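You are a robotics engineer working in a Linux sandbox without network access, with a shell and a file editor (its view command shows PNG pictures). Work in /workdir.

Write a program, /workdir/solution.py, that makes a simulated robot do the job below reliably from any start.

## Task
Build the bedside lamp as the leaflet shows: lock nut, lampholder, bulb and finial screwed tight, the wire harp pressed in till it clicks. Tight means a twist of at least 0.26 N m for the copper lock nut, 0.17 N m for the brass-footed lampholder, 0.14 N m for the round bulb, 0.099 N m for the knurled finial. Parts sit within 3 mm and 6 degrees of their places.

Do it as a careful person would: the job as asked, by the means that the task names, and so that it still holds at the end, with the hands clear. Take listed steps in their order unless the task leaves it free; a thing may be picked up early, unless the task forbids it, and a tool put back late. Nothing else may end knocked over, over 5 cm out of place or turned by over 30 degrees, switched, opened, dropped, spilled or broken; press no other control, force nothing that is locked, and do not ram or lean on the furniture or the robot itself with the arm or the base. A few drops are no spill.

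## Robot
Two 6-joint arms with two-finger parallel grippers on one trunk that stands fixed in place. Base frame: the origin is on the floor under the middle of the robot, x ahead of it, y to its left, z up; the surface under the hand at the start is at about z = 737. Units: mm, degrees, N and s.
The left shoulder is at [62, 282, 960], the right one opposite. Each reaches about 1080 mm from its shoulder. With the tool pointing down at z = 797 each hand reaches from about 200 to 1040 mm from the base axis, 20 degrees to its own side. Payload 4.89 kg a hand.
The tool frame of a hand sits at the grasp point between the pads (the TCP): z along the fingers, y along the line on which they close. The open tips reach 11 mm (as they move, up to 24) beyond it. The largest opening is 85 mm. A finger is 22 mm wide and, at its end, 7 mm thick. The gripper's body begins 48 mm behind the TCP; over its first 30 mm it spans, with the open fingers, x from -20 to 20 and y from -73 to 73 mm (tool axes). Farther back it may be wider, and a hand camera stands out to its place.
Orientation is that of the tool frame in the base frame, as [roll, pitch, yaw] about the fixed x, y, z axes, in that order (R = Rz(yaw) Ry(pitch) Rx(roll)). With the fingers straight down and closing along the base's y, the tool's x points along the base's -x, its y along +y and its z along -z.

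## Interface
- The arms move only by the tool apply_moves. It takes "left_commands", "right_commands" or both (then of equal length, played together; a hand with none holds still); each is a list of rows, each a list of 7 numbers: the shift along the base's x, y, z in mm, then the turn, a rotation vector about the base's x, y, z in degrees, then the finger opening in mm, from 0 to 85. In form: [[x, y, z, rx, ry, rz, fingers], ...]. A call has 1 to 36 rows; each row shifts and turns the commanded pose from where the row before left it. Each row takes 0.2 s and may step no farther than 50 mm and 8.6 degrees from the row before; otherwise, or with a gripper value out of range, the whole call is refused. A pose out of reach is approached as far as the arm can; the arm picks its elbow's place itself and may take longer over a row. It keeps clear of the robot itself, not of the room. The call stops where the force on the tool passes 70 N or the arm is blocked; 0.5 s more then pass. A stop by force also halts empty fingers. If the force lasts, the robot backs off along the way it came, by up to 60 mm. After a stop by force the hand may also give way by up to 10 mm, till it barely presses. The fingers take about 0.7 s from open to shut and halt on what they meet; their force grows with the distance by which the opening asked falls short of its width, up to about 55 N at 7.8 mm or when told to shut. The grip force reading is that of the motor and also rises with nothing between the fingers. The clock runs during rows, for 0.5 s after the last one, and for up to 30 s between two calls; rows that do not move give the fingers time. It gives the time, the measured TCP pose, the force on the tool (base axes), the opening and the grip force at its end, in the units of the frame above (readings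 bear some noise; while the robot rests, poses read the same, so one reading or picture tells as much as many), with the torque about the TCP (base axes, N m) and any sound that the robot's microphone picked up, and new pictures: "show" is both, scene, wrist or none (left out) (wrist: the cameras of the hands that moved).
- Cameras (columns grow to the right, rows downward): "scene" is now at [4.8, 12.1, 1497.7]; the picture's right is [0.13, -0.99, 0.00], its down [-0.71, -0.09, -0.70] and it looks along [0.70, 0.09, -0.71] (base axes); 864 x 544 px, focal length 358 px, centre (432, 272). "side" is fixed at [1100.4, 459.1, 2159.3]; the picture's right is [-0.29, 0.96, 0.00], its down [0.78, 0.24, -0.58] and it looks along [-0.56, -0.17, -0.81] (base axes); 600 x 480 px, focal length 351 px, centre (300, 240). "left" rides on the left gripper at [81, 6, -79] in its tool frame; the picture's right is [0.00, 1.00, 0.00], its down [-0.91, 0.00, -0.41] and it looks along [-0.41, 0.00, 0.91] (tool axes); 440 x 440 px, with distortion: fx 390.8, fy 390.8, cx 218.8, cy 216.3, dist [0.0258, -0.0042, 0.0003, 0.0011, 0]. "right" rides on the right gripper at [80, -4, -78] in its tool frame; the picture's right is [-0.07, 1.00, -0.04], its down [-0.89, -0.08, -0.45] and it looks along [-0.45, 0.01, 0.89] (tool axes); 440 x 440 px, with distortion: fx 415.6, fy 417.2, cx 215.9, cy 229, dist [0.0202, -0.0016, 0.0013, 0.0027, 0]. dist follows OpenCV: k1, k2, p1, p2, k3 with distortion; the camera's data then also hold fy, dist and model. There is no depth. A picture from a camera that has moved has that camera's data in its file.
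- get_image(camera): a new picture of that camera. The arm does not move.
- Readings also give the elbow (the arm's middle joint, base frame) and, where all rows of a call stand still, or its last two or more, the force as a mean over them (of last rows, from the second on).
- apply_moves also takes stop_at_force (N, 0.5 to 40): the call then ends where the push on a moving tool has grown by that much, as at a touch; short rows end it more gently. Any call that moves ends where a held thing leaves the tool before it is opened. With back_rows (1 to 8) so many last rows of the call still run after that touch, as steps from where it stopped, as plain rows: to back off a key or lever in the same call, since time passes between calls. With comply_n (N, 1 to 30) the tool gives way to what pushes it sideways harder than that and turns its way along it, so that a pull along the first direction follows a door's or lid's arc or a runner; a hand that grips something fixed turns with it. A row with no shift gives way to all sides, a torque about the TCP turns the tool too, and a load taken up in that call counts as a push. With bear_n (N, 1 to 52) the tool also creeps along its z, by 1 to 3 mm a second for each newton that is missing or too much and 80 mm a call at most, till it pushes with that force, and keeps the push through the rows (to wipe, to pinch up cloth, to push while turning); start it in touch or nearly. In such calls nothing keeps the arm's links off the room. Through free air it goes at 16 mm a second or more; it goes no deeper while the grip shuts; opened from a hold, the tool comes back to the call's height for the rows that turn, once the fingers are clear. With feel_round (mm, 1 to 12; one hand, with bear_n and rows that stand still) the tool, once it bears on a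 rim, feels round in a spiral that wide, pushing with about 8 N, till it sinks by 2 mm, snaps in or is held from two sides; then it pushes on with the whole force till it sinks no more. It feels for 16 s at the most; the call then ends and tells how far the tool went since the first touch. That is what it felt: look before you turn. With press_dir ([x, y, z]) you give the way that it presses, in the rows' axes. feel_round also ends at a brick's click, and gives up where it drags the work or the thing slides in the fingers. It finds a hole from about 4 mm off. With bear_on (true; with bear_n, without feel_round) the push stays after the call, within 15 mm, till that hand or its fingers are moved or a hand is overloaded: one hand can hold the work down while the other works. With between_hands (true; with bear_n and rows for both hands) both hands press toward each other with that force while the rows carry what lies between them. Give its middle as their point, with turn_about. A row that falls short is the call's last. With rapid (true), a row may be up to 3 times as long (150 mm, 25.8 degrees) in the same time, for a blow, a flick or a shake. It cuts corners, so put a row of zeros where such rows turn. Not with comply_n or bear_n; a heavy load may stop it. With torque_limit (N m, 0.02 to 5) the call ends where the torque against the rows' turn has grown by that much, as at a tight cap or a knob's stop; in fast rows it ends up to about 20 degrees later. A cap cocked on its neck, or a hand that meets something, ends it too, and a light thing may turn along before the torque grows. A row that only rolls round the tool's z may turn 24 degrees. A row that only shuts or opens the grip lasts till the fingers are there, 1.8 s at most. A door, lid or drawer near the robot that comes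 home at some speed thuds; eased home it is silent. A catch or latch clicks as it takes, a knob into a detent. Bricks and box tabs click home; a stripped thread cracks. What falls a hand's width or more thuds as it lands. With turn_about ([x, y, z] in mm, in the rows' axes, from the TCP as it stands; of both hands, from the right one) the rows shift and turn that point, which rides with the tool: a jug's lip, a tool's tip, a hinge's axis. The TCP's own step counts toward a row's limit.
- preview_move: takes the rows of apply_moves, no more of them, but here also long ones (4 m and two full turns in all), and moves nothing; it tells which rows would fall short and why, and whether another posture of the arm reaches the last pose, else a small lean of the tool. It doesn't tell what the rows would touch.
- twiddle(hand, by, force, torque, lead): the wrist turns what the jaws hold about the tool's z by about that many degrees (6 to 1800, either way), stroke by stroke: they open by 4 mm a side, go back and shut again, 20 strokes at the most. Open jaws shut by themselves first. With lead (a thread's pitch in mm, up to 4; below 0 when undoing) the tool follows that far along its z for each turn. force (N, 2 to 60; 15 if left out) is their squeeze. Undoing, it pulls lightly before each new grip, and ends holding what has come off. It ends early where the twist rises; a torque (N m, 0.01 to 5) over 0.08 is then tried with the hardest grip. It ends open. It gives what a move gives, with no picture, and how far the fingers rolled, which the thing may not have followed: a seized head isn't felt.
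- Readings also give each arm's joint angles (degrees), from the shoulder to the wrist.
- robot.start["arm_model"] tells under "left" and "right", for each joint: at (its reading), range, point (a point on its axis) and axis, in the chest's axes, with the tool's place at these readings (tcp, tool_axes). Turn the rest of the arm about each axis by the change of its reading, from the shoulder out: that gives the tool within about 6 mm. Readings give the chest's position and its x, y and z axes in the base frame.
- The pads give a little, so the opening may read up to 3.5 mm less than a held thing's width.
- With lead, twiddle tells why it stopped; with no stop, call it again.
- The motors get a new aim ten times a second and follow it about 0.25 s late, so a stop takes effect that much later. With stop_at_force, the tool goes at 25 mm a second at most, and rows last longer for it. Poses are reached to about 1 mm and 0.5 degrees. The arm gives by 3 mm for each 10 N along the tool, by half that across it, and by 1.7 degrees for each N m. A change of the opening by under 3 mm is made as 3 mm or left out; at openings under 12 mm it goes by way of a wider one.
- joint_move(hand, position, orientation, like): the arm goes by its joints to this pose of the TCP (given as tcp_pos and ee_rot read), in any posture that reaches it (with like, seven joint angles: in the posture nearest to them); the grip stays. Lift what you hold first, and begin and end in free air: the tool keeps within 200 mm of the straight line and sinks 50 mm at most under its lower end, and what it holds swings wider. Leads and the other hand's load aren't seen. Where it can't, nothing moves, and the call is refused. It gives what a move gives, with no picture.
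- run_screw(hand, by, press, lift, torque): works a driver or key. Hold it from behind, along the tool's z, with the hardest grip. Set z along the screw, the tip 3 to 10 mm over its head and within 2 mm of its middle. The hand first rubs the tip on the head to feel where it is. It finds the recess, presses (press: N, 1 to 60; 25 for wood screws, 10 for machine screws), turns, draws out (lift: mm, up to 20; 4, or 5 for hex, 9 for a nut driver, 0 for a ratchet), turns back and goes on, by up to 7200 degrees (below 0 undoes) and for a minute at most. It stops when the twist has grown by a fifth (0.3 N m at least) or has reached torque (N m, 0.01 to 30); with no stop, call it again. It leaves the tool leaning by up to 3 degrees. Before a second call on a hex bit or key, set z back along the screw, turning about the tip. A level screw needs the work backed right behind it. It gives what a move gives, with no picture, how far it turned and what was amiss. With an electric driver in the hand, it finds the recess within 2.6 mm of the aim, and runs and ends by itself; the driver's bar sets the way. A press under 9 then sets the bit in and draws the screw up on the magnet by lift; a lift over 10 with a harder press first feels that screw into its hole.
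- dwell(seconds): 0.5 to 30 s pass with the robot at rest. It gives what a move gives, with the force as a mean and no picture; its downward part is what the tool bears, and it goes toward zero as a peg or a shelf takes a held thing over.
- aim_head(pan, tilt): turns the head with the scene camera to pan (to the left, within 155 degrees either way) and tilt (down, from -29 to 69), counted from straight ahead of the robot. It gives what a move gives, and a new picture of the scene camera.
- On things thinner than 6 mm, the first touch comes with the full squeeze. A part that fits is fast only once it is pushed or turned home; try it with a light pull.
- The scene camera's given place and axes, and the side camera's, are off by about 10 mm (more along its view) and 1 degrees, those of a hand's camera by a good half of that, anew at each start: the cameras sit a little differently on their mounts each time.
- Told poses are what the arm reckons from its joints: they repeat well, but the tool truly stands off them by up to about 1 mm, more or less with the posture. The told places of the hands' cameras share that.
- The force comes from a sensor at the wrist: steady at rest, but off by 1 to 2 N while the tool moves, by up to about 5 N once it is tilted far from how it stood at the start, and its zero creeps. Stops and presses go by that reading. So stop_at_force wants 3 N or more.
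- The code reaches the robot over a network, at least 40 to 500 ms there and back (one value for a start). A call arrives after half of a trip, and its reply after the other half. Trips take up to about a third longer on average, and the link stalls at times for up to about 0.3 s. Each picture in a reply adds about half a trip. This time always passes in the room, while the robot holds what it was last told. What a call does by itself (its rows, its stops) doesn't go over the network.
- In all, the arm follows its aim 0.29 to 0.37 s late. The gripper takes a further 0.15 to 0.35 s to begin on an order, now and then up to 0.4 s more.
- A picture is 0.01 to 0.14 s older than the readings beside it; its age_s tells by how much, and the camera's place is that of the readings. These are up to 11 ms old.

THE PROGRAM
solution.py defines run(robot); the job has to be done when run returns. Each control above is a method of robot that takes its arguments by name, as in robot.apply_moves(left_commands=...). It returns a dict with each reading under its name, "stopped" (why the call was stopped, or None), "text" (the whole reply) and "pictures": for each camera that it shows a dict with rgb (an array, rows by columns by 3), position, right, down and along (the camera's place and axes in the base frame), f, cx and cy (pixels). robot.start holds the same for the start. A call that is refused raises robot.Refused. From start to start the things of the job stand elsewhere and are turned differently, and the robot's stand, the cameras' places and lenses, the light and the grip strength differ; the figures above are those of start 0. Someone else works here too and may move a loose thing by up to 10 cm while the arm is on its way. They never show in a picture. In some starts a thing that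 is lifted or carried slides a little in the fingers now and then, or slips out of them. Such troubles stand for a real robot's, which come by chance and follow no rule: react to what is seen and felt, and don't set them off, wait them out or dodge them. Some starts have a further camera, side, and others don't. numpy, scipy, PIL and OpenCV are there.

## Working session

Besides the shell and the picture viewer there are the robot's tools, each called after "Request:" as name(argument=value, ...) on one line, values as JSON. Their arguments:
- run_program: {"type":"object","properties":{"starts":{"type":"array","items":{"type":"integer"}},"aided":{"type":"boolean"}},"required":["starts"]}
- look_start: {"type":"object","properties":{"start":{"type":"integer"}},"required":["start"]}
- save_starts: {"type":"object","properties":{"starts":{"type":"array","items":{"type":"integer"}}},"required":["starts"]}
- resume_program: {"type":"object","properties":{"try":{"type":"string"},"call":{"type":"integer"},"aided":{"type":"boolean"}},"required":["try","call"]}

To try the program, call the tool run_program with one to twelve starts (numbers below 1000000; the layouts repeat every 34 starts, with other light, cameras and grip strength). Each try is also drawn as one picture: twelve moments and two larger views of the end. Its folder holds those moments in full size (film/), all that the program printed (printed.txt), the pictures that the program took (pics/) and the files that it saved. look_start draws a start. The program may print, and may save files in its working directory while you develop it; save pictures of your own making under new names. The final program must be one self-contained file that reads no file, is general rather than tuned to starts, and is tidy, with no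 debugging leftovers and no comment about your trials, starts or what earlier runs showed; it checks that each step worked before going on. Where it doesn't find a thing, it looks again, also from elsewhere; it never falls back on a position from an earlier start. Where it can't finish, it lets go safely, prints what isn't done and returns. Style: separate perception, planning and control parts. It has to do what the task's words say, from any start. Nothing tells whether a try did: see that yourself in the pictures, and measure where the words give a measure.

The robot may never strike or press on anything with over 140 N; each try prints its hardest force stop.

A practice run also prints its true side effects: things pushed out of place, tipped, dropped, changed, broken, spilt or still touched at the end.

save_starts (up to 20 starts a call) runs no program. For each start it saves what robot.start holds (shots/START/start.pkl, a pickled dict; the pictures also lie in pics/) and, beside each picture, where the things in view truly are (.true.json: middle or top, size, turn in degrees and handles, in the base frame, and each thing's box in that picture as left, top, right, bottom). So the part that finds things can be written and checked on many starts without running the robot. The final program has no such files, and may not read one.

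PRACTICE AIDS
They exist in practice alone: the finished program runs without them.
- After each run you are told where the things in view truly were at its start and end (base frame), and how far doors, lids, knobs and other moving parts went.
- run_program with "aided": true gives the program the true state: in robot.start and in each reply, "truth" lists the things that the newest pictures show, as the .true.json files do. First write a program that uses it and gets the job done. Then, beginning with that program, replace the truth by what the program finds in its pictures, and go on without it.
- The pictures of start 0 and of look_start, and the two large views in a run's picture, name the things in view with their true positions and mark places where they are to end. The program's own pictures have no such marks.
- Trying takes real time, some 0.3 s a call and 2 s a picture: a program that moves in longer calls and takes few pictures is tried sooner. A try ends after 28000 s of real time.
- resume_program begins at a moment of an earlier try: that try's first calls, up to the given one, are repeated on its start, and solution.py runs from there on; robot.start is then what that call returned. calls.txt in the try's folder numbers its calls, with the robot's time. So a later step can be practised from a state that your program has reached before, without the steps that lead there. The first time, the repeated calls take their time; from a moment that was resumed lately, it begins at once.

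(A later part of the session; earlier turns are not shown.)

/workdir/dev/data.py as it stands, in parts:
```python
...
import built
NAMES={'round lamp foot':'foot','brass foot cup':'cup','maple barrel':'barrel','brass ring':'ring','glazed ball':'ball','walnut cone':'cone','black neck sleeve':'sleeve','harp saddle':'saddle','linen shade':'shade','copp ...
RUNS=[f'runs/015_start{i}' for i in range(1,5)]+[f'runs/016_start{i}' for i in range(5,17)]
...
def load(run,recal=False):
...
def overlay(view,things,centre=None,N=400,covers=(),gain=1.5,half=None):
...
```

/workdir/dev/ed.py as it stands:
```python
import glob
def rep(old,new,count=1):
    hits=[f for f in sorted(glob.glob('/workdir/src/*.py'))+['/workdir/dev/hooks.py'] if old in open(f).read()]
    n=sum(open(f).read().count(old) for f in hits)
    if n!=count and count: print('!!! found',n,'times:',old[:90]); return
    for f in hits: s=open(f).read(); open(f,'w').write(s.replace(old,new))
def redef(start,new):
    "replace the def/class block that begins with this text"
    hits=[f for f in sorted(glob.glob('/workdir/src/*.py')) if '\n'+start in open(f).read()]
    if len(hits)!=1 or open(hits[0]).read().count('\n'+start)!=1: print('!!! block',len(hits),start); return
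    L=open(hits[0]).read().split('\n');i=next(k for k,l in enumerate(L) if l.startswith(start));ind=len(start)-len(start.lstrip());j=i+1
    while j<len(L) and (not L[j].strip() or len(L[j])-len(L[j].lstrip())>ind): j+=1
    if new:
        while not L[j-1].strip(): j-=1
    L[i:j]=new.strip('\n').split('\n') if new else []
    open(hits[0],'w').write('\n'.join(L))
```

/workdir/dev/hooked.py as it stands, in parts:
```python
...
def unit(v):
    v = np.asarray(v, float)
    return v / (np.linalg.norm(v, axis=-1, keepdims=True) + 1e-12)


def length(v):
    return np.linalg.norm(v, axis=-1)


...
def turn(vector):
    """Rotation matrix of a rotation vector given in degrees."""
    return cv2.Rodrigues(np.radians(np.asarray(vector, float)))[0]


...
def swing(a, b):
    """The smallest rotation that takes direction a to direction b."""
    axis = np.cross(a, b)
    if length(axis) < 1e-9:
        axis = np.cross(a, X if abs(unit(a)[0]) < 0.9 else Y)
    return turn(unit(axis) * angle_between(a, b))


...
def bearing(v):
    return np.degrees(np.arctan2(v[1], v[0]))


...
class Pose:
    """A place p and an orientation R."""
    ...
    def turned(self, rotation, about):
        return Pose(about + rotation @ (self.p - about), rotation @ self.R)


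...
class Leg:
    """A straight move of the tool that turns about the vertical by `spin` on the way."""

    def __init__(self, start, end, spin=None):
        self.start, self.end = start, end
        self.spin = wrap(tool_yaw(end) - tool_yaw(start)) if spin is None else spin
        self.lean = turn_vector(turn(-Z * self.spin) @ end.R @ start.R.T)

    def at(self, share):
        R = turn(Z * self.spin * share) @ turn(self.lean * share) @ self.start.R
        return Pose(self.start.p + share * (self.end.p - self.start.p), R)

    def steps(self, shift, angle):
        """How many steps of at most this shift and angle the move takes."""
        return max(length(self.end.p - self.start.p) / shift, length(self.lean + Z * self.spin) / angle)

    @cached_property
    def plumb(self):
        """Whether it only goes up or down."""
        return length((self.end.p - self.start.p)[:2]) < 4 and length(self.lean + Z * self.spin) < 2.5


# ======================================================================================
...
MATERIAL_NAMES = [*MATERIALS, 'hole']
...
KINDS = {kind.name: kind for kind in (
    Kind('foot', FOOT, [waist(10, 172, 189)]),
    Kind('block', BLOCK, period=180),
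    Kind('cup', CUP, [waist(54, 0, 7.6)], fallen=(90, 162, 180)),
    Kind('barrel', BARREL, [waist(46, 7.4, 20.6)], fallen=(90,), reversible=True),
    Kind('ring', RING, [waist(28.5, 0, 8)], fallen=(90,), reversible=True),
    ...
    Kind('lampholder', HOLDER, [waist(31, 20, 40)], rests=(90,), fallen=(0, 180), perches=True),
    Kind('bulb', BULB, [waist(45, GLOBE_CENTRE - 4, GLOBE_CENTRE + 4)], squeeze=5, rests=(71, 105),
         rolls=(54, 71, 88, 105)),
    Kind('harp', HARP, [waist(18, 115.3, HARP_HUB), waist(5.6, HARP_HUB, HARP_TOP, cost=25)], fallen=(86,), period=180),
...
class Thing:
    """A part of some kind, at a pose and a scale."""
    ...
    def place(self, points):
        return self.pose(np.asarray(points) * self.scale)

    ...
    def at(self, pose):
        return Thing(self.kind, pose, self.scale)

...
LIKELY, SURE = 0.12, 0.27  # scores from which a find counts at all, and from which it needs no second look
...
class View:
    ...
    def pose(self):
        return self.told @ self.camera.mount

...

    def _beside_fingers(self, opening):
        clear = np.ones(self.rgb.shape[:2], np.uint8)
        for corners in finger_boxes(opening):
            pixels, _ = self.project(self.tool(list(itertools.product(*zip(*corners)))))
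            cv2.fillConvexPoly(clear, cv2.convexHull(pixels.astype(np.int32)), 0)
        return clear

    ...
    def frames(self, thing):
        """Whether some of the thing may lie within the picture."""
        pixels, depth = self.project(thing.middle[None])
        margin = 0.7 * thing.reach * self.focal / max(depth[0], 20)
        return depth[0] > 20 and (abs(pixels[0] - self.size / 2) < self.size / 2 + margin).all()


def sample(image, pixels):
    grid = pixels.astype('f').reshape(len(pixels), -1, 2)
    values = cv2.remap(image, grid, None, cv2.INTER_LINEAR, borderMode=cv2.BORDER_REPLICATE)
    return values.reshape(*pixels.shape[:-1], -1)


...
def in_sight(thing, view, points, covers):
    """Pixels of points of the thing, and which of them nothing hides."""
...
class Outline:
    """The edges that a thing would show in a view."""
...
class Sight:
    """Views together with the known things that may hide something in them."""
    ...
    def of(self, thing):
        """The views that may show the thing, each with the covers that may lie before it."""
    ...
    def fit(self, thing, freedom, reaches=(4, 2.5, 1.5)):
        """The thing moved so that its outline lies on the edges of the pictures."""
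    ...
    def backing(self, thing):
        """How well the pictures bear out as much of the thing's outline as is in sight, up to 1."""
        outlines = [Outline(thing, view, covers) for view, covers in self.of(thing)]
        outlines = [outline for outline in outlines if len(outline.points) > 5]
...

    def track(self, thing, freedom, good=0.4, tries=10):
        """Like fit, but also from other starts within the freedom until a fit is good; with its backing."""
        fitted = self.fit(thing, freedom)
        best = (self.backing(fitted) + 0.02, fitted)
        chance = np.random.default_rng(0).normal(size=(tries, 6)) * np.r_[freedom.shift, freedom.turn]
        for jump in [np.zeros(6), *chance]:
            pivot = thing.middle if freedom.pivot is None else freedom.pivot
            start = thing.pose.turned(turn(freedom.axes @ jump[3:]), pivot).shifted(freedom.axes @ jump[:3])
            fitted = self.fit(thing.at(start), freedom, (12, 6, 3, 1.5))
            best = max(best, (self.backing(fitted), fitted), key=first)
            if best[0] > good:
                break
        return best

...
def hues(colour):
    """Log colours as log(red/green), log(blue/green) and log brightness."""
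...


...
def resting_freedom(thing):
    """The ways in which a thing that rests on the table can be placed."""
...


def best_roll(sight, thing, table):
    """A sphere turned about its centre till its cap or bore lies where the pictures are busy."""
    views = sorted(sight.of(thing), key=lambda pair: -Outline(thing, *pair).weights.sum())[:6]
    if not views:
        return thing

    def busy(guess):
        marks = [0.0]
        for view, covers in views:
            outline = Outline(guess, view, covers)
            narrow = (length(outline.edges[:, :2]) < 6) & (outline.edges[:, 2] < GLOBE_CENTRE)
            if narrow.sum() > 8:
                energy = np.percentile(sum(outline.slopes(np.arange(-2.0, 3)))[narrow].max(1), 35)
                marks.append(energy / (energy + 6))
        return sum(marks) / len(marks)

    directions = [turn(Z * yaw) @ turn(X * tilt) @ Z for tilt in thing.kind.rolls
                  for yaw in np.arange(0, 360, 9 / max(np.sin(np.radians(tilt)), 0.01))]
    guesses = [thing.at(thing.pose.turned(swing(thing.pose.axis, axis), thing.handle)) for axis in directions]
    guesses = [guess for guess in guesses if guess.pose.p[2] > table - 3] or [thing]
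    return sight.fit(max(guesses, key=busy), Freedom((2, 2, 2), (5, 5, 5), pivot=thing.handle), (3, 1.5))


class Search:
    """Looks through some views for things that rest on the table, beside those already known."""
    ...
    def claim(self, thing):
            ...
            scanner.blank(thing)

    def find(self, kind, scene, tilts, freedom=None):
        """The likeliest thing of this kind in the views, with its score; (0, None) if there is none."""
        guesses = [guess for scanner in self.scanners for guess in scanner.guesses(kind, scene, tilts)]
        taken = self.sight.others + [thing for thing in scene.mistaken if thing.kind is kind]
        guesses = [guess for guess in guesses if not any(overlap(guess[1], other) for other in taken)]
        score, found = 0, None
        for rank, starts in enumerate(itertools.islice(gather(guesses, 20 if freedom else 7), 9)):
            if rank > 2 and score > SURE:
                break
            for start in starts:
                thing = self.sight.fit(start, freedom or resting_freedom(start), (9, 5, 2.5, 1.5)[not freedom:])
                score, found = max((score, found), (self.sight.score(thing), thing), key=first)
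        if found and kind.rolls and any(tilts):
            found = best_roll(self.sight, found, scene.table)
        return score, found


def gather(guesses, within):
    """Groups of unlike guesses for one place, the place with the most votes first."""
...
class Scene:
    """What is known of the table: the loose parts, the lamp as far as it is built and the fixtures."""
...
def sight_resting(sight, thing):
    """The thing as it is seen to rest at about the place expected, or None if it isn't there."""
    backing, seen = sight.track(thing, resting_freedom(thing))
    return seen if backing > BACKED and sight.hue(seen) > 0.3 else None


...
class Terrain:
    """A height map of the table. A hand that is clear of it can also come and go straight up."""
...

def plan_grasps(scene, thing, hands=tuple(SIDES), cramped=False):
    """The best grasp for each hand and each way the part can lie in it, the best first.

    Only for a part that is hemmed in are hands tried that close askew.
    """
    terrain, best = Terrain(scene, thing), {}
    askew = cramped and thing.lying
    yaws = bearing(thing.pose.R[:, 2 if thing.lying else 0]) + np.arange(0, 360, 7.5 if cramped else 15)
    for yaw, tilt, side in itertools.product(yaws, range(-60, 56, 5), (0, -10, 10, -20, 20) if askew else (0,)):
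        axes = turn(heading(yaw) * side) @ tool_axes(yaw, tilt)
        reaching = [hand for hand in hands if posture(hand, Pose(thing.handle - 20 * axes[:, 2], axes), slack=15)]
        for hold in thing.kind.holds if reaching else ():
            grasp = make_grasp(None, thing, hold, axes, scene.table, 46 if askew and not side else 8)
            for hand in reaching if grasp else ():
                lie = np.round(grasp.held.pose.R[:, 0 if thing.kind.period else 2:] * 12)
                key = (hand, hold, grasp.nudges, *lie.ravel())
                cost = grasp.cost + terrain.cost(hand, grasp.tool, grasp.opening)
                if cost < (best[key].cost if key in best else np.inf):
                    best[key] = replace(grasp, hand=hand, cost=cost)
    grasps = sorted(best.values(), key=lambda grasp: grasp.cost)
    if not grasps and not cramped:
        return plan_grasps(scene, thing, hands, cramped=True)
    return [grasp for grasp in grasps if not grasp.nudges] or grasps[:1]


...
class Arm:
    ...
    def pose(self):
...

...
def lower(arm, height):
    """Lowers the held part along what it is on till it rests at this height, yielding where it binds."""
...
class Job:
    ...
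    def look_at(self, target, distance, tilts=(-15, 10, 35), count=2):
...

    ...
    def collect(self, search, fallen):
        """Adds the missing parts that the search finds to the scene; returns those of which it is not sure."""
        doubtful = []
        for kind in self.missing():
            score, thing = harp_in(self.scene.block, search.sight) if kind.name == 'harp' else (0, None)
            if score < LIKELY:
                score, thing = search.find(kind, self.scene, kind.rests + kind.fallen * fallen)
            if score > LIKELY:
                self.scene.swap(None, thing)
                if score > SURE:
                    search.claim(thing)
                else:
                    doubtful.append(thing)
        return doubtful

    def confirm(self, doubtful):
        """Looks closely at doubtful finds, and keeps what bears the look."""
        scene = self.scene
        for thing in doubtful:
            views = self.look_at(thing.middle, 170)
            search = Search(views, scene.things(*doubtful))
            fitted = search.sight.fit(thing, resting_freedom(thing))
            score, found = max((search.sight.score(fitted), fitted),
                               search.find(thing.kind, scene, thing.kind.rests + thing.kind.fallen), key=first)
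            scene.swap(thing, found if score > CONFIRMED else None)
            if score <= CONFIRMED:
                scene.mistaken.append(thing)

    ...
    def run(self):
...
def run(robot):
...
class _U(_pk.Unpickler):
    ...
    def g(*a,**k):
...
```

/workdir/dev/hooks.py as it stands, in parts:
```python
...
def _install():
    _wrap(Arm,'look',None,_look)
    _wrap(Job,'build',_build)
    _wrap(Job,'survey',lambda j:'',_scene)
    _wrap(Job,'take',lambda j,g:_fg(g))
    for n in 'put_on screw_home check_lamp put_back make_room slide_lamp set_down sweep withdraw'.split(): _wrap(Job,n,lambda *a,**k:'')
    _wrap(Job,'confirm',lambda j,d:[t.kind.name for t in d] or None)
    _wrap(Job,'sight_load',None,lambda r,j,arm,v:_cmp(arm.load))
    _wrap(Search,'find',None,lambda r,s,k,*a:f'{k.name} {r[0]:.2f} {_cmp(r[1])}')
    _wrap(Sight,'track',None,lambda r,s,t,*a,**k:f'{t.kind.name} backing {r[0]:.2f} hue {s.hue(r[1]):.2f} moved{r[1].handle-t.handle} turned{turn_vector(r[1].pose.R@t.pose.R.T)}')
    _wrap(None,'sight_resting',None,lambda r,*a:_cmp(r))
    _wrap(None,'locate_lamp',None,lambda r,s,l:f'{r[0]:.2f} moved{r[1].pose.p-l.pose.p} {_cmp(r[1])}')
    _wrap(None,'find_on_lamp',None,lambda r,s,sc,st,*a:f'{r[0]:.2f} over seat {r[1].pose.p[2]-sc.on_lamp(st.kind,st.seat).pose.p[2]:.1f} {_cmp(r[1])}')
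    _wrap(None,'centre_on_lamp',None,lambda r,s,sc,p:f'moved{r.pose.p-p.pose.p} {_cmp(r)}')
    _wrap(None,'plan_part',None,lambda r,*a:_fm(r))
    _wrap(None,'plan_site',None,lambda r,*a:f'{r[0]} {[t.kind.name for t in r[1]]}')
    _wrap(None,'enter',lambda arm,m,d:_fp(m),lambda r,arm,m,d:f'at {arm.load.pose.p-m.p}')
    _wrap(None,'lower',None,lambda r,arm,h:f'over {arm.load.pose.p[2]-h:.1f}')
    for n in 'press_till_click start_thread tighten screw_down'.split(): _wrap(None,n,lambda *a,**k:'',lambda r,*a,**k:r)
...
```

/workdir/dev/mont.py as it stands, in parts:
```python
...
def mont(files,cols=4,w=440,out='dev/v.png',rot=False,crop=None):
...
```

View /workdir/dev/v.png

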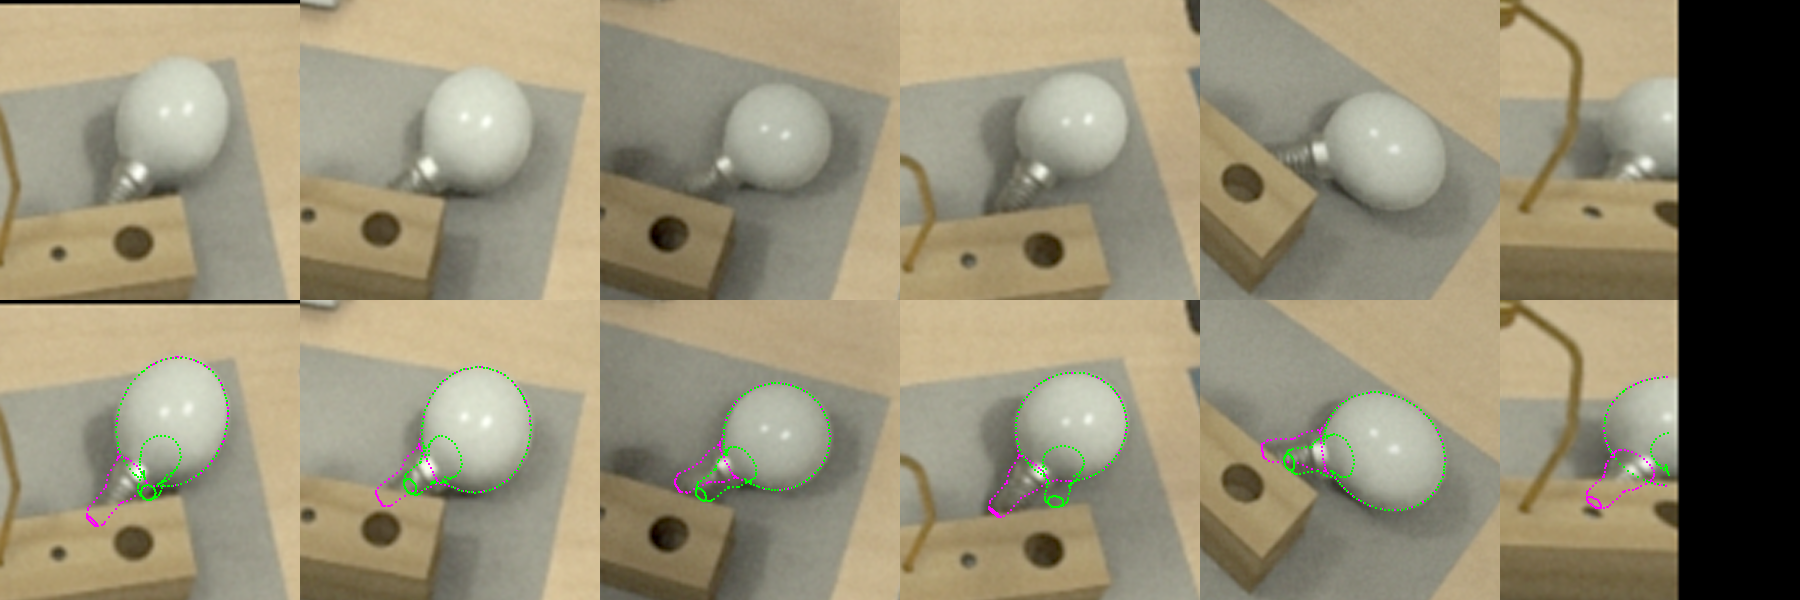

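```bash
cd /workdir && dev/py - <<'EOF'
from ed import *
redef("def best_roll(",'''
def best_roll(sight, thing, table):
    """A sphere turned about its centre till its cap or bore lies where the pictures show one."""
    views = sorted(sight.of(thing), key=lambda pair: -Outline(thing, *pair).weights.sum())[:6]
    sight = Sight([view for view, _ in views], sight.others)

    def merit(guess):
        return sight.backing(guess) + 0.7 * sight.glitter(guess) + 0.02 * (abs(guess.tilt - thing.kind.rests[0]) < 3)

    def rolled(yaw, tilt):
        return thing.at(thing.pose.turned(swing(thing.pose.axis, turn(Z * yaw) @ turn(Y * tilt) @ Z), thing.handle))

    guesses = [rolled(yaw, tilt) for tilt in thing.kind.rolls
               for yaw in np.arange(0, 360, 10 / max(np.sin(np.radians(tilt)), 0.01))]
    best = max([guess for guess in guesses if guess.pose.p[2] > table - 3] or [thing], key=merit)
    return max((rolled(bearing(best.pose.axis) + yaw, best.tilt + tilt)
                for yaw in range(-6, 7, 3) for tilt in (0, -5, 5)), key=merit)
''')
rep('''    def track(self, thing''','''    def glitter(self, thing):
        """How busy the pictures are where the thing has bare steel, from -0.5 to 0.5."""
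        steel = thing.shape.skin[thing.shape.skin[:, 6] == MATERIAL_NAMES.index('steel')]
        points, total, weight = thing.place(steel[:, :3]), 0, 60
        for view, covers in self.of(thing) if len(steel) else ():
            pixels, seen = in_sight(thing, view, points, covers)
            areas = seen * np.maximum((steel[:, 3:6] @ thing.pose.R.T * unit(view.pose.p - points)).sum(1), 0)
            total, weight = total + areas @ (sample(view.busy, pixels)[:, 0] - 0.5), weight + areas.sum()
        return total / weight

    def track(self, thing''')
rep('''    def _beside_fingers(self''','''    @cached_property
    def busy(self):
        energy = cv2.GaussianBlur(sum((slope ** 2).sum(2) for slope in self.slopes), (0, 0), 1.0)
        return energy / (energy + 6)

    def _beside_fingers(self''')
rep("rests=(71, 105),\n         rolls=(54, 71, 88, 105))","rests=(70, 107),\n         rolls=(52, 70, 88, 107))")
EOF
sed -i "s/'brass-footed lampholder':'lampholder'/'brass-footed lampholder':'lampholder'/" dev/data.py
cat > dev/t10.py <<'EOF'
from data import *
from multiprocessing import Pool
cv2.setNumThreads(1)
def one(run):
    V,T,cams=load(run);G=[Thing(KINDS[n.replace('holder','lampholder')],Pose(p,R),s) for n,p,R,s in pickle.load(open(run+'/gt.pkl','rb'))]
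    b=[g for g in G if g.kind.name=='bulb'][0];t=[t for n,t in T if n=='bulb'][0];h=[g for g in G if g.kind.name=='harp'][0]
    sc=Scene();sc.table=min(g.pose.p[2] for g in G if g.kind.name=='cup');sc.scale=b.scale
    others=[g for g in G if g is not b]
    if not any(g.kind.name=='block' for g in G): others.append(Search(V,[]).find(KINDS['block'],sc,(0,))[1])
    S=Search(V,others);t0=time.time();s,f=S.find(b.kind,sc,b.kind.rests)
    v=max(V,key=lambda v:Outline(f,v).weights.sum() if v.frames(f) else 0)
    return f"{run[9:]} {s:.2f} tilt {f.tilt:.0f}/{t['tilt']} err {f.middle-t['centre']} back {S.sight.backing(f):.2f} glit {S.sight.glitter(f):.2f} {time.time()-t0:.0f}s",overlay(v,[f],N=250)
R=Pool(2).map(one,RUNS);print('\n'.join(r[0] for r in R));mont([r[1] for r in R],6,250)
EOF
dev/py dev/t10.py
```

```text
start1 0.67 tilt 75/70 err [-0.18 -1.85  1.72] back 0.75 glit 0.34 7s
start2 0.45 tilt 70/70 err [ 1.11  0.   -0.4 ] back 0.53 glit 0.16 6s
start3 0.54 tilt 70/70 err [-0.68 -0.83  0.24] back 0.63 glit 0.15 7s
start4 0.59 tilt 70/70 err [-0.87  0.14 -0.38] back 0.71 glit 0.28 6s
start5 0.55 tilt 75/70 err [ 0.32 -0.67  0.4 ] back 0.71 glit 0.21 7s
start6 0.31 tilt 70/70 err [-1.15 -1.97 -1.14] back 0.46 glit 0.21 6s
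start7 0.52 tilt 70/70 err [-0.14  0.01 -0.01] back 0.66 glit 0.21 7s
start8 0.47 tilt 70/70 err [ 1.64  0.05 -0.06] back 0.58 glit 0.24 7s
start9 0.43 tilt 70/69 err [-0.21 -0.98  0.13] back 0.58 glit 0.15 7s
start10 0.64 tilt 70/70 err [ 0.24  0.77 -0.21] back 0.73 glit 0.35 7s
start11 0.31 tilt 112/107 err [-0.74  1.06 -0.27] back 0.49 glit 0.07 6s
start12 0.43 tilt 70/107 err [ 7.54  0.46 -5.89] back 0.47 glit 0.27 6s
start13 0.49 tilt 70/70 err [ 0.96  0.14 -0.28] back 0.63 glit 0.17 6s
start14 0.55 tilt 47/50 err [-14.07  -8.88  -0.54] back 0.58 glit 0.18 7s
start15 0.47 tilt 70/70 err [-0.87 -0.8   0.54] back 0.61 glit 0.11 7s
start16 0.53 tilt 70/69 err [0.23 0.23 1.3 ] back 0.64 glit 0.23 6s
```

View /workdir/dev/v.png

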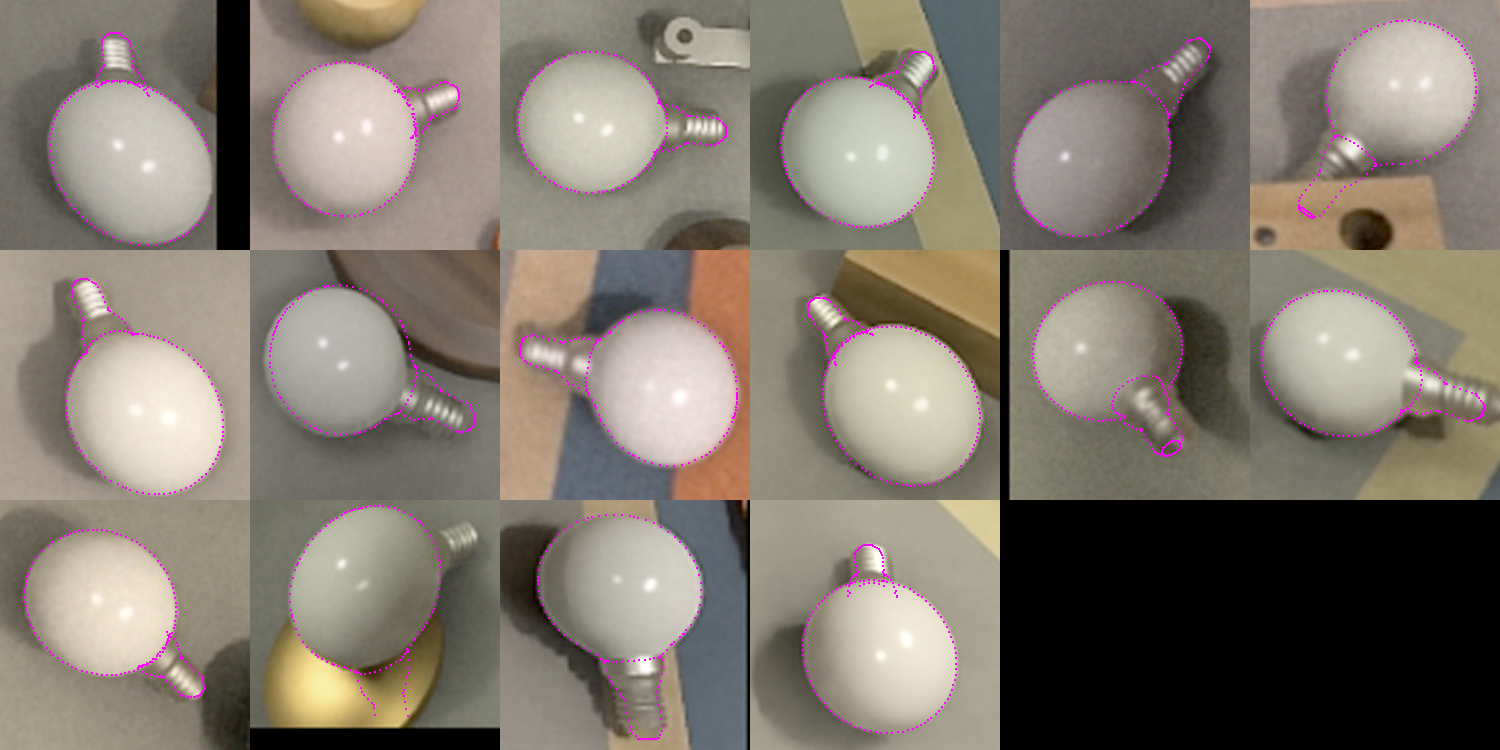

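```bash
cd /workdir && dev/py - <<'EOF'
from ed import *
redef("    def busy(self",'''
    def glitter(self):
        """A map of where the picture is both busy and colourless, as bare threads are, from 0 to 1."""
        energy = cv2.GaussianBlur(sum((slope ** 2).sum(2) for slope in self.slopes), (0, 0), 1.0)
        tint = length(hues(self.colour - self.camera.grey)[..., :2])
        return (energy / (energy + 6) * np.exp(-(tint / 0.22) ** 4)).astype('f')
''')
rep("sample(view.busy, pixels)","sample(view.glitter, pixels)")
rep('"""How busy the pictures are where','"""How much the pictures glitter where')
rep('''                if score > SURE:
                    search.claim(thing)
                else:
                    doubtful.append(thing)''','''                if score > SURE:
                    search.claim(thing)
                if score <= SURE or kind.name == 'bulb':
                    doubtful.append(thing)''')
rep("views = self.look_at(thing.middle, 170)\n","views = self.look_at(thing.middle, 170, count=3)\n")
rep('''            fitted = search.sight.fit(thing, resting_freedom(thing))
            score, found = max((search.sight.score(fitted), fitted),
                               search.find(thing.kind, scene, thing.kind.rests + thing.kind.fallen), key=first)
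''','''            score, found = search.find(thing.kind, scene, thing.kind.rests + thing.kind.fallen, hints=[thing])
''')
rep("def find(self, kind, scene, tilts, freedom=None):","def find(self, kind, scene, tilts, freedom=None, hints=()):")
rep('''enumerate(itertools.islice(gather(guesses, 20 if freedom else 7), 9)):
            if rank > 2 and''','''enumerate([hints, *itertools.islice(gather(guesses, 20 if freedom else 7), 9)]):
            if rank > 3 and''')
rep('''    terrain, best = Terrain(scene, thing), {}
    askew''','''    if any(lies_over(other, thing) for other in scene.loose if other is not thing):
        return []
    terrain, best = Terrain(scene, thing), {}
    askew''')
rep('''def plan_grasps(scene''','''def lies_over(upper, lower):
    """Whether lifting the lower thing would lift or push the upper one."""
    if length(upper.middle - lower.middle) > upper.reach + lower.reach or lower.kind.name == 'foot':
        return False
    a, b = upper.points[::len(upper.points) // 600 + 1], lower.points[::len(lower.points) // 2000 + 1]
    return ((cdist(a[:, :2], b[:, :2]) < 1.5) & (a[:, 2:] > b[:, 2] + 3)).any(1).mean() > 0.04


def plan_grasps(scene''')
rep('''    backing, seen = sight.track(thing, resting_freedom(thing))
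''','''    freedom = resting_freedom(thing)
    backing, seen = sight.track(thing, replace(freedom, shift=(6, 6, 0.5), turn=np.minimum(freedom.turn, (1.5, 1.5, 10))))
''')
EOF
dev/py dev/t10.py | cut -c1-60; python3 dev/build.py dev stop=ball >/dev/null
```

```text
start1 0.67 tilt 75/70 err [-0.18 -1.85  1.72] back 0.75 gli
start2 0.45 tilt 70/70 err [ 1.11  0.   -0.4 ] back 0.53 gli
start3 0.54 tilt 70/70 err [-0.68 -0.83  0.24] back 0.63 gli
start4 0.59 tilt 70/70 err [-0.87  0.14 -0.38] back 0.71 gli
start5 0.55 tilt 75/70 err [ 0.32 -0.67  0.4 ] back 0.71 gli
start6 0.31 tilt 70/70 err [-1.15 -1.97 -1.14] back 0.46 gli
start7 0.52 tilt 70/70 err [-0.14  0.01 -0.01] back 0.66 gli
start8 0.47 tilt 70/70 err [ 1.64  0.05 -0.06] back 0.58 gli
start9 0.43 tilt 70/69 err [-0.21 -0.98  0.13] back 0.58 gli
start10 0.64 tilt 70/70 err [ 0.24  0.77 -0.21] back 0.73 gl
start11 0.31 tilt 112/107 err [-0.74  1.06 -0.27] back 0.49 
start12 0.43 tilt 70/107 err [ 7.54  0.46 -5.89] back 0.47 g
start13 0.49 tilt 70/70 err [ 0.96  0.14 -0.28] back 0.63 gl
start14 0.55 tilt 52/50 err [ 0.92 -1.05  0.3 ] back 0.62 gl
start15 0.47 tilt 70/70 err [-0.87 -0.8   0.54] back 0.61 gl
start16 0.53 tilt 70/69 err [0.23 0.23 1.3 ] back 0.64 glit 
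```

Request:
run_program(starts=[40,41], aided=true)

```text
start 40: the program ran to its end; ended at 95 s after 45 calls; force stops 0; side effects: none; picture: runs/018_start40/film.png
truly, at the start (base frame, mm): round lamp foot middle [858.0, 23.0, 837.0], turned 11.0 degrees; brass foot cup middle [758.0, 199.0, 754.0], turned 33.0 degrees; maple barrel middle [678.0, -36.0, 762.0], turned 23.0 degrees; brass ring middle [652.0, 327.0, 752.0], turned 124.0 degrees; glazed ball middle [789.0, -73.0, 769.0], turned 149.0 degrees; brass ring middle [645.0, 112.0, 752.0], turned 122.0 degrees; walnut cone middle [672.0, 25.0, 761.0], turned -88.0 degrees; black neck sleeve middle [704.0, 175.0, 755.0], turned -115.0 degrees; harp saddle middle [663.0, -186.0, 756.0], turned 52.0 degrees; linen shade middle [917.0, 207.0, 793.0], turned 81.0 degrees; copper lock nut middle [806.0, -168.0, 753.0], turned 72.0 degrees; brass-footed lampholder middle [829.0, 311.0, 763.0], turned 169.0 degrees; round bulb middle [937.0, -233.0, 765.0], turned 168.0 degrees; wire harp middle [894.0, -130.0, 816.0], turned -92.0 degrees; knurled finial middle [755.0, 93.0, 756.0], turned 12.0 degrees; lantern pane middle [656.0, 492.0, 813.0], turned -92.0 degrees
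truly, at the end (base frame, mm): round lamp foot middle [858.0, 23.0, 837.0], turned 11.0 degrees; brass foot cup middle [758.0, 199.0, 754.0], turned 33.0 degrees; maple barrel middle [678.0, -36.0, 762.0], turned 23.0 degrees; brass ring middle [652.0, 327.0, 752.0], turned 124.0 degrees; glazed ball middle [789.0, -73.0, 769.0], turned 149.0 degrees; brass ring middle [645.0, 112.0, 752.0], turned 122.0 degrees; walnut cone middle [672.0, 25.0, 761.0], turned -88.0 degrees; black neck sleeve middle [704.0, 175.0, 755.0], turned -115.0 degrees; harp saddle middle [663.0, -186.0, 756.0], turned 52.0 degrees; linen shade middle [917.0, 207.0, 793.0], turned 81.0 degrees; copper lock nut middle [806.0, -168.0, 753.0], turned 72.0 degrees; brass-footed lampholder middle [829.0, 311.0, 763.0], turned 169.0 degrees; round bulb middle [937.0, -233.0, 765.0], turned 168.0 degrees; wire harp middle [894.0, -130.0, 816.0], turned -92.0 degrees; knurled finial middle [755.0, 93.0, 756.0], turned 12.0 degrees; orange duster middle [779.0, -469.0, 750.0], its own corners [[632.0, -333.0, 749.0], [640.0, -615.0, 749.0], [928.0, -606.0, 749.0], [919.0, -324.0, 749.0]], 99% lying open
    ~~~~~~~~~~~~^^^^^^^^^^
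  File "solution.py", line 2483, in g
    try: r=f(*a,**k)
           ~^^^^^^^^
  File "solution.py", line 2112, in confirm
    score, found = search.find(thing.kind, scene, thing.kind.rests + thing.kind.fallen, hints=[thing])
                   ~~~~~~~~~~~^^^^^^^^^^^^^^^^^^^^^^^^^^^^^^^^^^^^^^^^^^^^^^^^^^^^^^^^^^^^^^^^^^^^^^^^
  File "solution.py", line 2487, in g
    if after: _log('<',name,after(r,*a,**k),f'({_tm.process_time()-t:.1f}s)')
                            ~~~~~^^^^^^^^^^
TypeError: _install.<locals>.<lambda>() got an unexpected keyword argument 'hints'

calls 45 clock 95 cpu 46

start 41: the program ran to its end; ended at 108 s after 45 calls; force stops 0; side effects: none; picture: runs/018_start41/film.png
truly, at the start (base frame, mm): round lamp foot middle [816.0, 127.0, 840.0], turned -71.0 degrees; brass foot cup middle [838.0, 257.0, 755.0], turned -12.0 degrees; maple barrel middle [631.0, 28.0, 762.0], turned 45.0 degrees; brass ring middle [753.0, -9.0, 753.0], turned 110.0 degrees; glazed ball middle [601.0, 287.0, 770.0], turned -98.0 degrees; brass ring middle [903.0, 164.0, 753.0], turned -155.0 degrees; walnut cone middle [601.0, 365.0, 761.0], turned -147.0 degrees; black neck sleeve middle [740.0, 250.0, 756.0], turned -82.0 degrees; harp saddle middle [937.0, -175.0, 757.0], turned 156.0 degrees; linen shade middle [793.0, 389.0, 795.0], turned -110.0 degrees; copper lock nut middle [683.0, 244.0, 754.0], turned -163.0 degrees; brass-footed lampholder middle [672.0, 439.0, 764.0], turned 44.0 degrees; round bulb middle [779.0, -88.0, 765.0], turned -12.0 degrees; wire harp middle [874.0, -21.0, 817.0], turned -86.0 degrees; knurled finial middle [815.0, 0.0, 756.0], turned 71.0 degrees; lantern pane middle [658.0, 578.0, 810.0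], turned -86.0 degrees
truly, at the end (base frame, mm): round lamp foot middle [816.0, 127.0, 840.0], turned -71.0 degrees; brass foot cup middle [838.0, 257.0, 755.0], turned -12.0 degrees; maple barrel middle [631.0, 28.0, 762.0], turned 45.0 degrees; brass ring middle [753.0, -9.0, 753.0], turned 110.0 degrees; glazed ball middle [601.0, 287.0, 770.0], turned -98.0 degrees; brass ring middle [903.0, 164.0, 753.0], turned -155.0 degrees; walnut cone middle [601.0, 365.0, 761.0], turned -147.0 degrees; black neck sleeve middle [740.0, 250.0, 756.0], turned -82.0 degrees; harp saddle middle [937.0, -175.0, 757.0], turned 156.0 degrees; linen shade middle [793.0, 389.0, 795.0], turned -110.0 degrees; copper lock nut middle [683.0, 244.0, 754.0], turned -163.0 degrees; brass-footed lampholder middle [672.0, 439.0, 764.0], turned 44.0 degrees; round bulb middle [779.0, -88.0, 765.0], turned -12.0 degrees; wire harp middle [874.0, -21.0, 817.0], turned -86.0 degrees; knurled finial middle [815.0, 0.0, 756.0], turned 71.0 degrees; lantern pane middle [576.0, 572.0, 810.0], turned -86.0 degrees
    ~~~~~~~~~~~~^^^^^^^^^^
  File "solution.py", line 2483, in g
    try: r=f(*a,**k)
           ~^^^^^^^^
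  File "solution.py", line 2112, in confirm
    score, found = search.find(thing.kind, scene, thing.kind.rests + thing.kind.fallen, hints=[thing])
                   ~~~~~~~~~~~^^^^^^^^^^^^^^^^^^^^^^^^^^^^^^^^^^^^^^^^^^^^^^^^^^^^^^^^^^^^^^^^^^^^^^^^
  File "solution.py", line 2487, in g
    if after: _log('<',name,after(r,*a,**k),f'({_tm.process_time()-t:.1f}s)')
                            ~~~~~^^^^^^^^^^
TypeError: _install.<locals>.<lambda>() got an unexpected keyword argument 'hints'

calls 45 clock 107 cpu 46
```

```bash
cd /workdir && sed -i "s/lambda r,s,k,\*a:f'{k.name}/lambda r,s,k,*a,**kk:f'{k.name}/" dev/hooks.py && python3 dev/build.py dev stop=ball >/dev/null; sed -n 1,30p dev/t6.py
```

```text
# offline planning over all layouts from the true start states
from data import *
import json
from multiprocessing import Pool
cv2.setNumThreads(1)
def scene_of(s):
    seen={};rng=np.random.default_rng(s)
    for f in glob.glob(f'shots/{s%34}/pics/*.true.json'):
        for t in json.load(open(f))['things']: seen[(t['name'],tuple(t['centre']))]=t
    T=[(NAMES[t['name']],t) for t in seen.values() if t['name'] in NAMES];f=dict(T)['foot'];sc=Scene(f['foot_top_z'][0]);sc.scale=(f['size'][0]+f['size'][2])/314
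    for n,t in T:
        k=KINDS[n];R=turn(Z*(t['yaw'] if t['tilt']<20 else rng.uniform(0,360)))@turn(X*t['tilt']*(t['tilt']>20));th=Thing(k,Pose(t['centre']-R@k.shape.middle*sc.scale,R),sc.scale)
        th=th.resting(np.r_[th.middle[:2],sc.table+4*(n=='harp')])
        if n=='foot': sc.lamp=th
        else: sc.loose.append(th)
        if n=='harp': sc.block=Thing(KINDS['block'],Pose(th.place([30.5,0,-4]),R),sc.scale)
    b=sc.block;up=unit(b.pose.R@[0,.58,.81]);o=b.pose([-205,110,0])
    sc.leaflet=find_leaflet(o+rng.uniform(-192,192,(300,1))*b.pose.R[:,0]+rng.uniform(20,280,(300,1))*up,sc.table)
    sc.area=cv2.convexHull(np.vstack([t.footprint for t in sc.things(sc.leaflet)]));return sc
def one(s):
    sc=scene_of(s);out=[f'{s:2}'];t0=time.time()
    def route(h,a,b,w,load,*wo):
        o=other_hand(h);T=Terrain(sc,*wo)
        if plan_route(T,h,a,b,w,load,(sc.waiting_arm or posture(o,parking(o))).spheres): return ''
        if os.environ.get('V'):
            for P in (a,b):
                print(s,h,P.p,posture(h,P,180).joints.round(),[(r,q and (int(T.clearance(q,w)[0]),int(T.clearance(q,w)[1]),load and int(T.grade(q.tool(load.points))))) for r in (0,45,80,120,160,200,250,320) for q in [posture(h,P.shifted(Z*r))]])
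        return 'NOROUTE'
    def take(g):
        out.append(f'{g.hand[0].upper()}{g.lean*np.sign(-g.held.pose.axis[0]):.0f}'+('h%d'%g.thing.kind.holds.index(g.hold))*(g.hold.cost>0)+(f'({g.cost:.0f})' if g.cost>75 else '')+route(g.hand,parking(g.hand),g.tool,g.opening,None))
```

Request:
run_program(starts=[41], aided=true)

```text
start 41: the program ran to its end; ended at 358 s after 152 calls; force stops 0; side effects: the hand isn't clear of cl base; picture: runs/019_start41/film.png
truly, at the start (base frame, mm): round lamp foot middle [816.0, 127.0, 840.0], turned -71.0 degrees; brass foot cup middle [838.0, 257.0, 755.0], turned -12.0 degrees; maple barrel middle [631.0, 28.0, 762.0], turned 45.0 degrees; brass ring middle [753.0, -9.0, 753.0], turned 110.0 degrees; glazed ball middle [601.0, 287.0, 770.0], turned -98.0 degrees; brass ring middle [903.0, 164.0, 753.0], turned -155.0 degrees; walnut cone middle [601.0, 365.0, 761.0], turned -147.0 degrees; black neck sleeve middle [740.0, 250.0, 756.0], turned -82.0 degrees; harp saddle middle [937.0, -175.0, 757.0], turned 156.0 degrees; linen shade middle [793.0, 389.0, 795.0], turned -110.0 degrees; copper lock nut middle [683.0, 244.0, 754.0], turned -163.0 degrees; brass-footed lampholder middle [672.0, 439.0, 764.0], turned 44.0 degrees; round bulb middle [779.0, -88.0, 765.0], turned -12.0 degrees; wire harp middle [874.0, -21.0, 817.0], turned -86.0 degrees; knurled finial middle [815.0, 0.0, 756.0], turned 71.0 degrees; lantern pane middle [658.0, 578.0, 810.0], turned -86.0 degrees
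truly, at the end (base frame, mm): round lamp foot middle [727.0, 111.0, 840.0], turned -71.0 degrees; brass foot cup middle [728.0, 111.0, 776.0], turned -132.0 degrees; maple barrel middle [728.0, 111.0, 795.0], turned 30.0 degrees; brass ring middle [728.0, 112.0, 812.0], turned 111.0 degrees; glazed ball middle [601.0, 287.0, 770.0], turned -98.0 degrees; brass ring middle [903.0, 164.0, 753.0], turned -155.0 degrees; walnut cone middle [601.0, 365.0, 761.0], turned -147.0 degrees; harp saddle middle [937.0, -175.0, 757.0], turned 156.0 degrees; linen shade middle [793.0, 389.0, 795.0], turned -110.0 degrees; brass-footed lampholder middle [672.0, 439.0, 764.0], turned 44.0 degrees; round bulb middle [779.0, -88.0, 765.0], turned -12.0 degrees; wire harp middle [874.0, -21.0, 817.0], turned -86.0 degrees; knurled finial middle [815.0, 0.0, 756.0], turned 71.0 degrees; leaflet middle [1065.0, 155.0, 877.0], turned -91.0 degrees
stopped before ball
calls 152 clock 358 cpu 57
```

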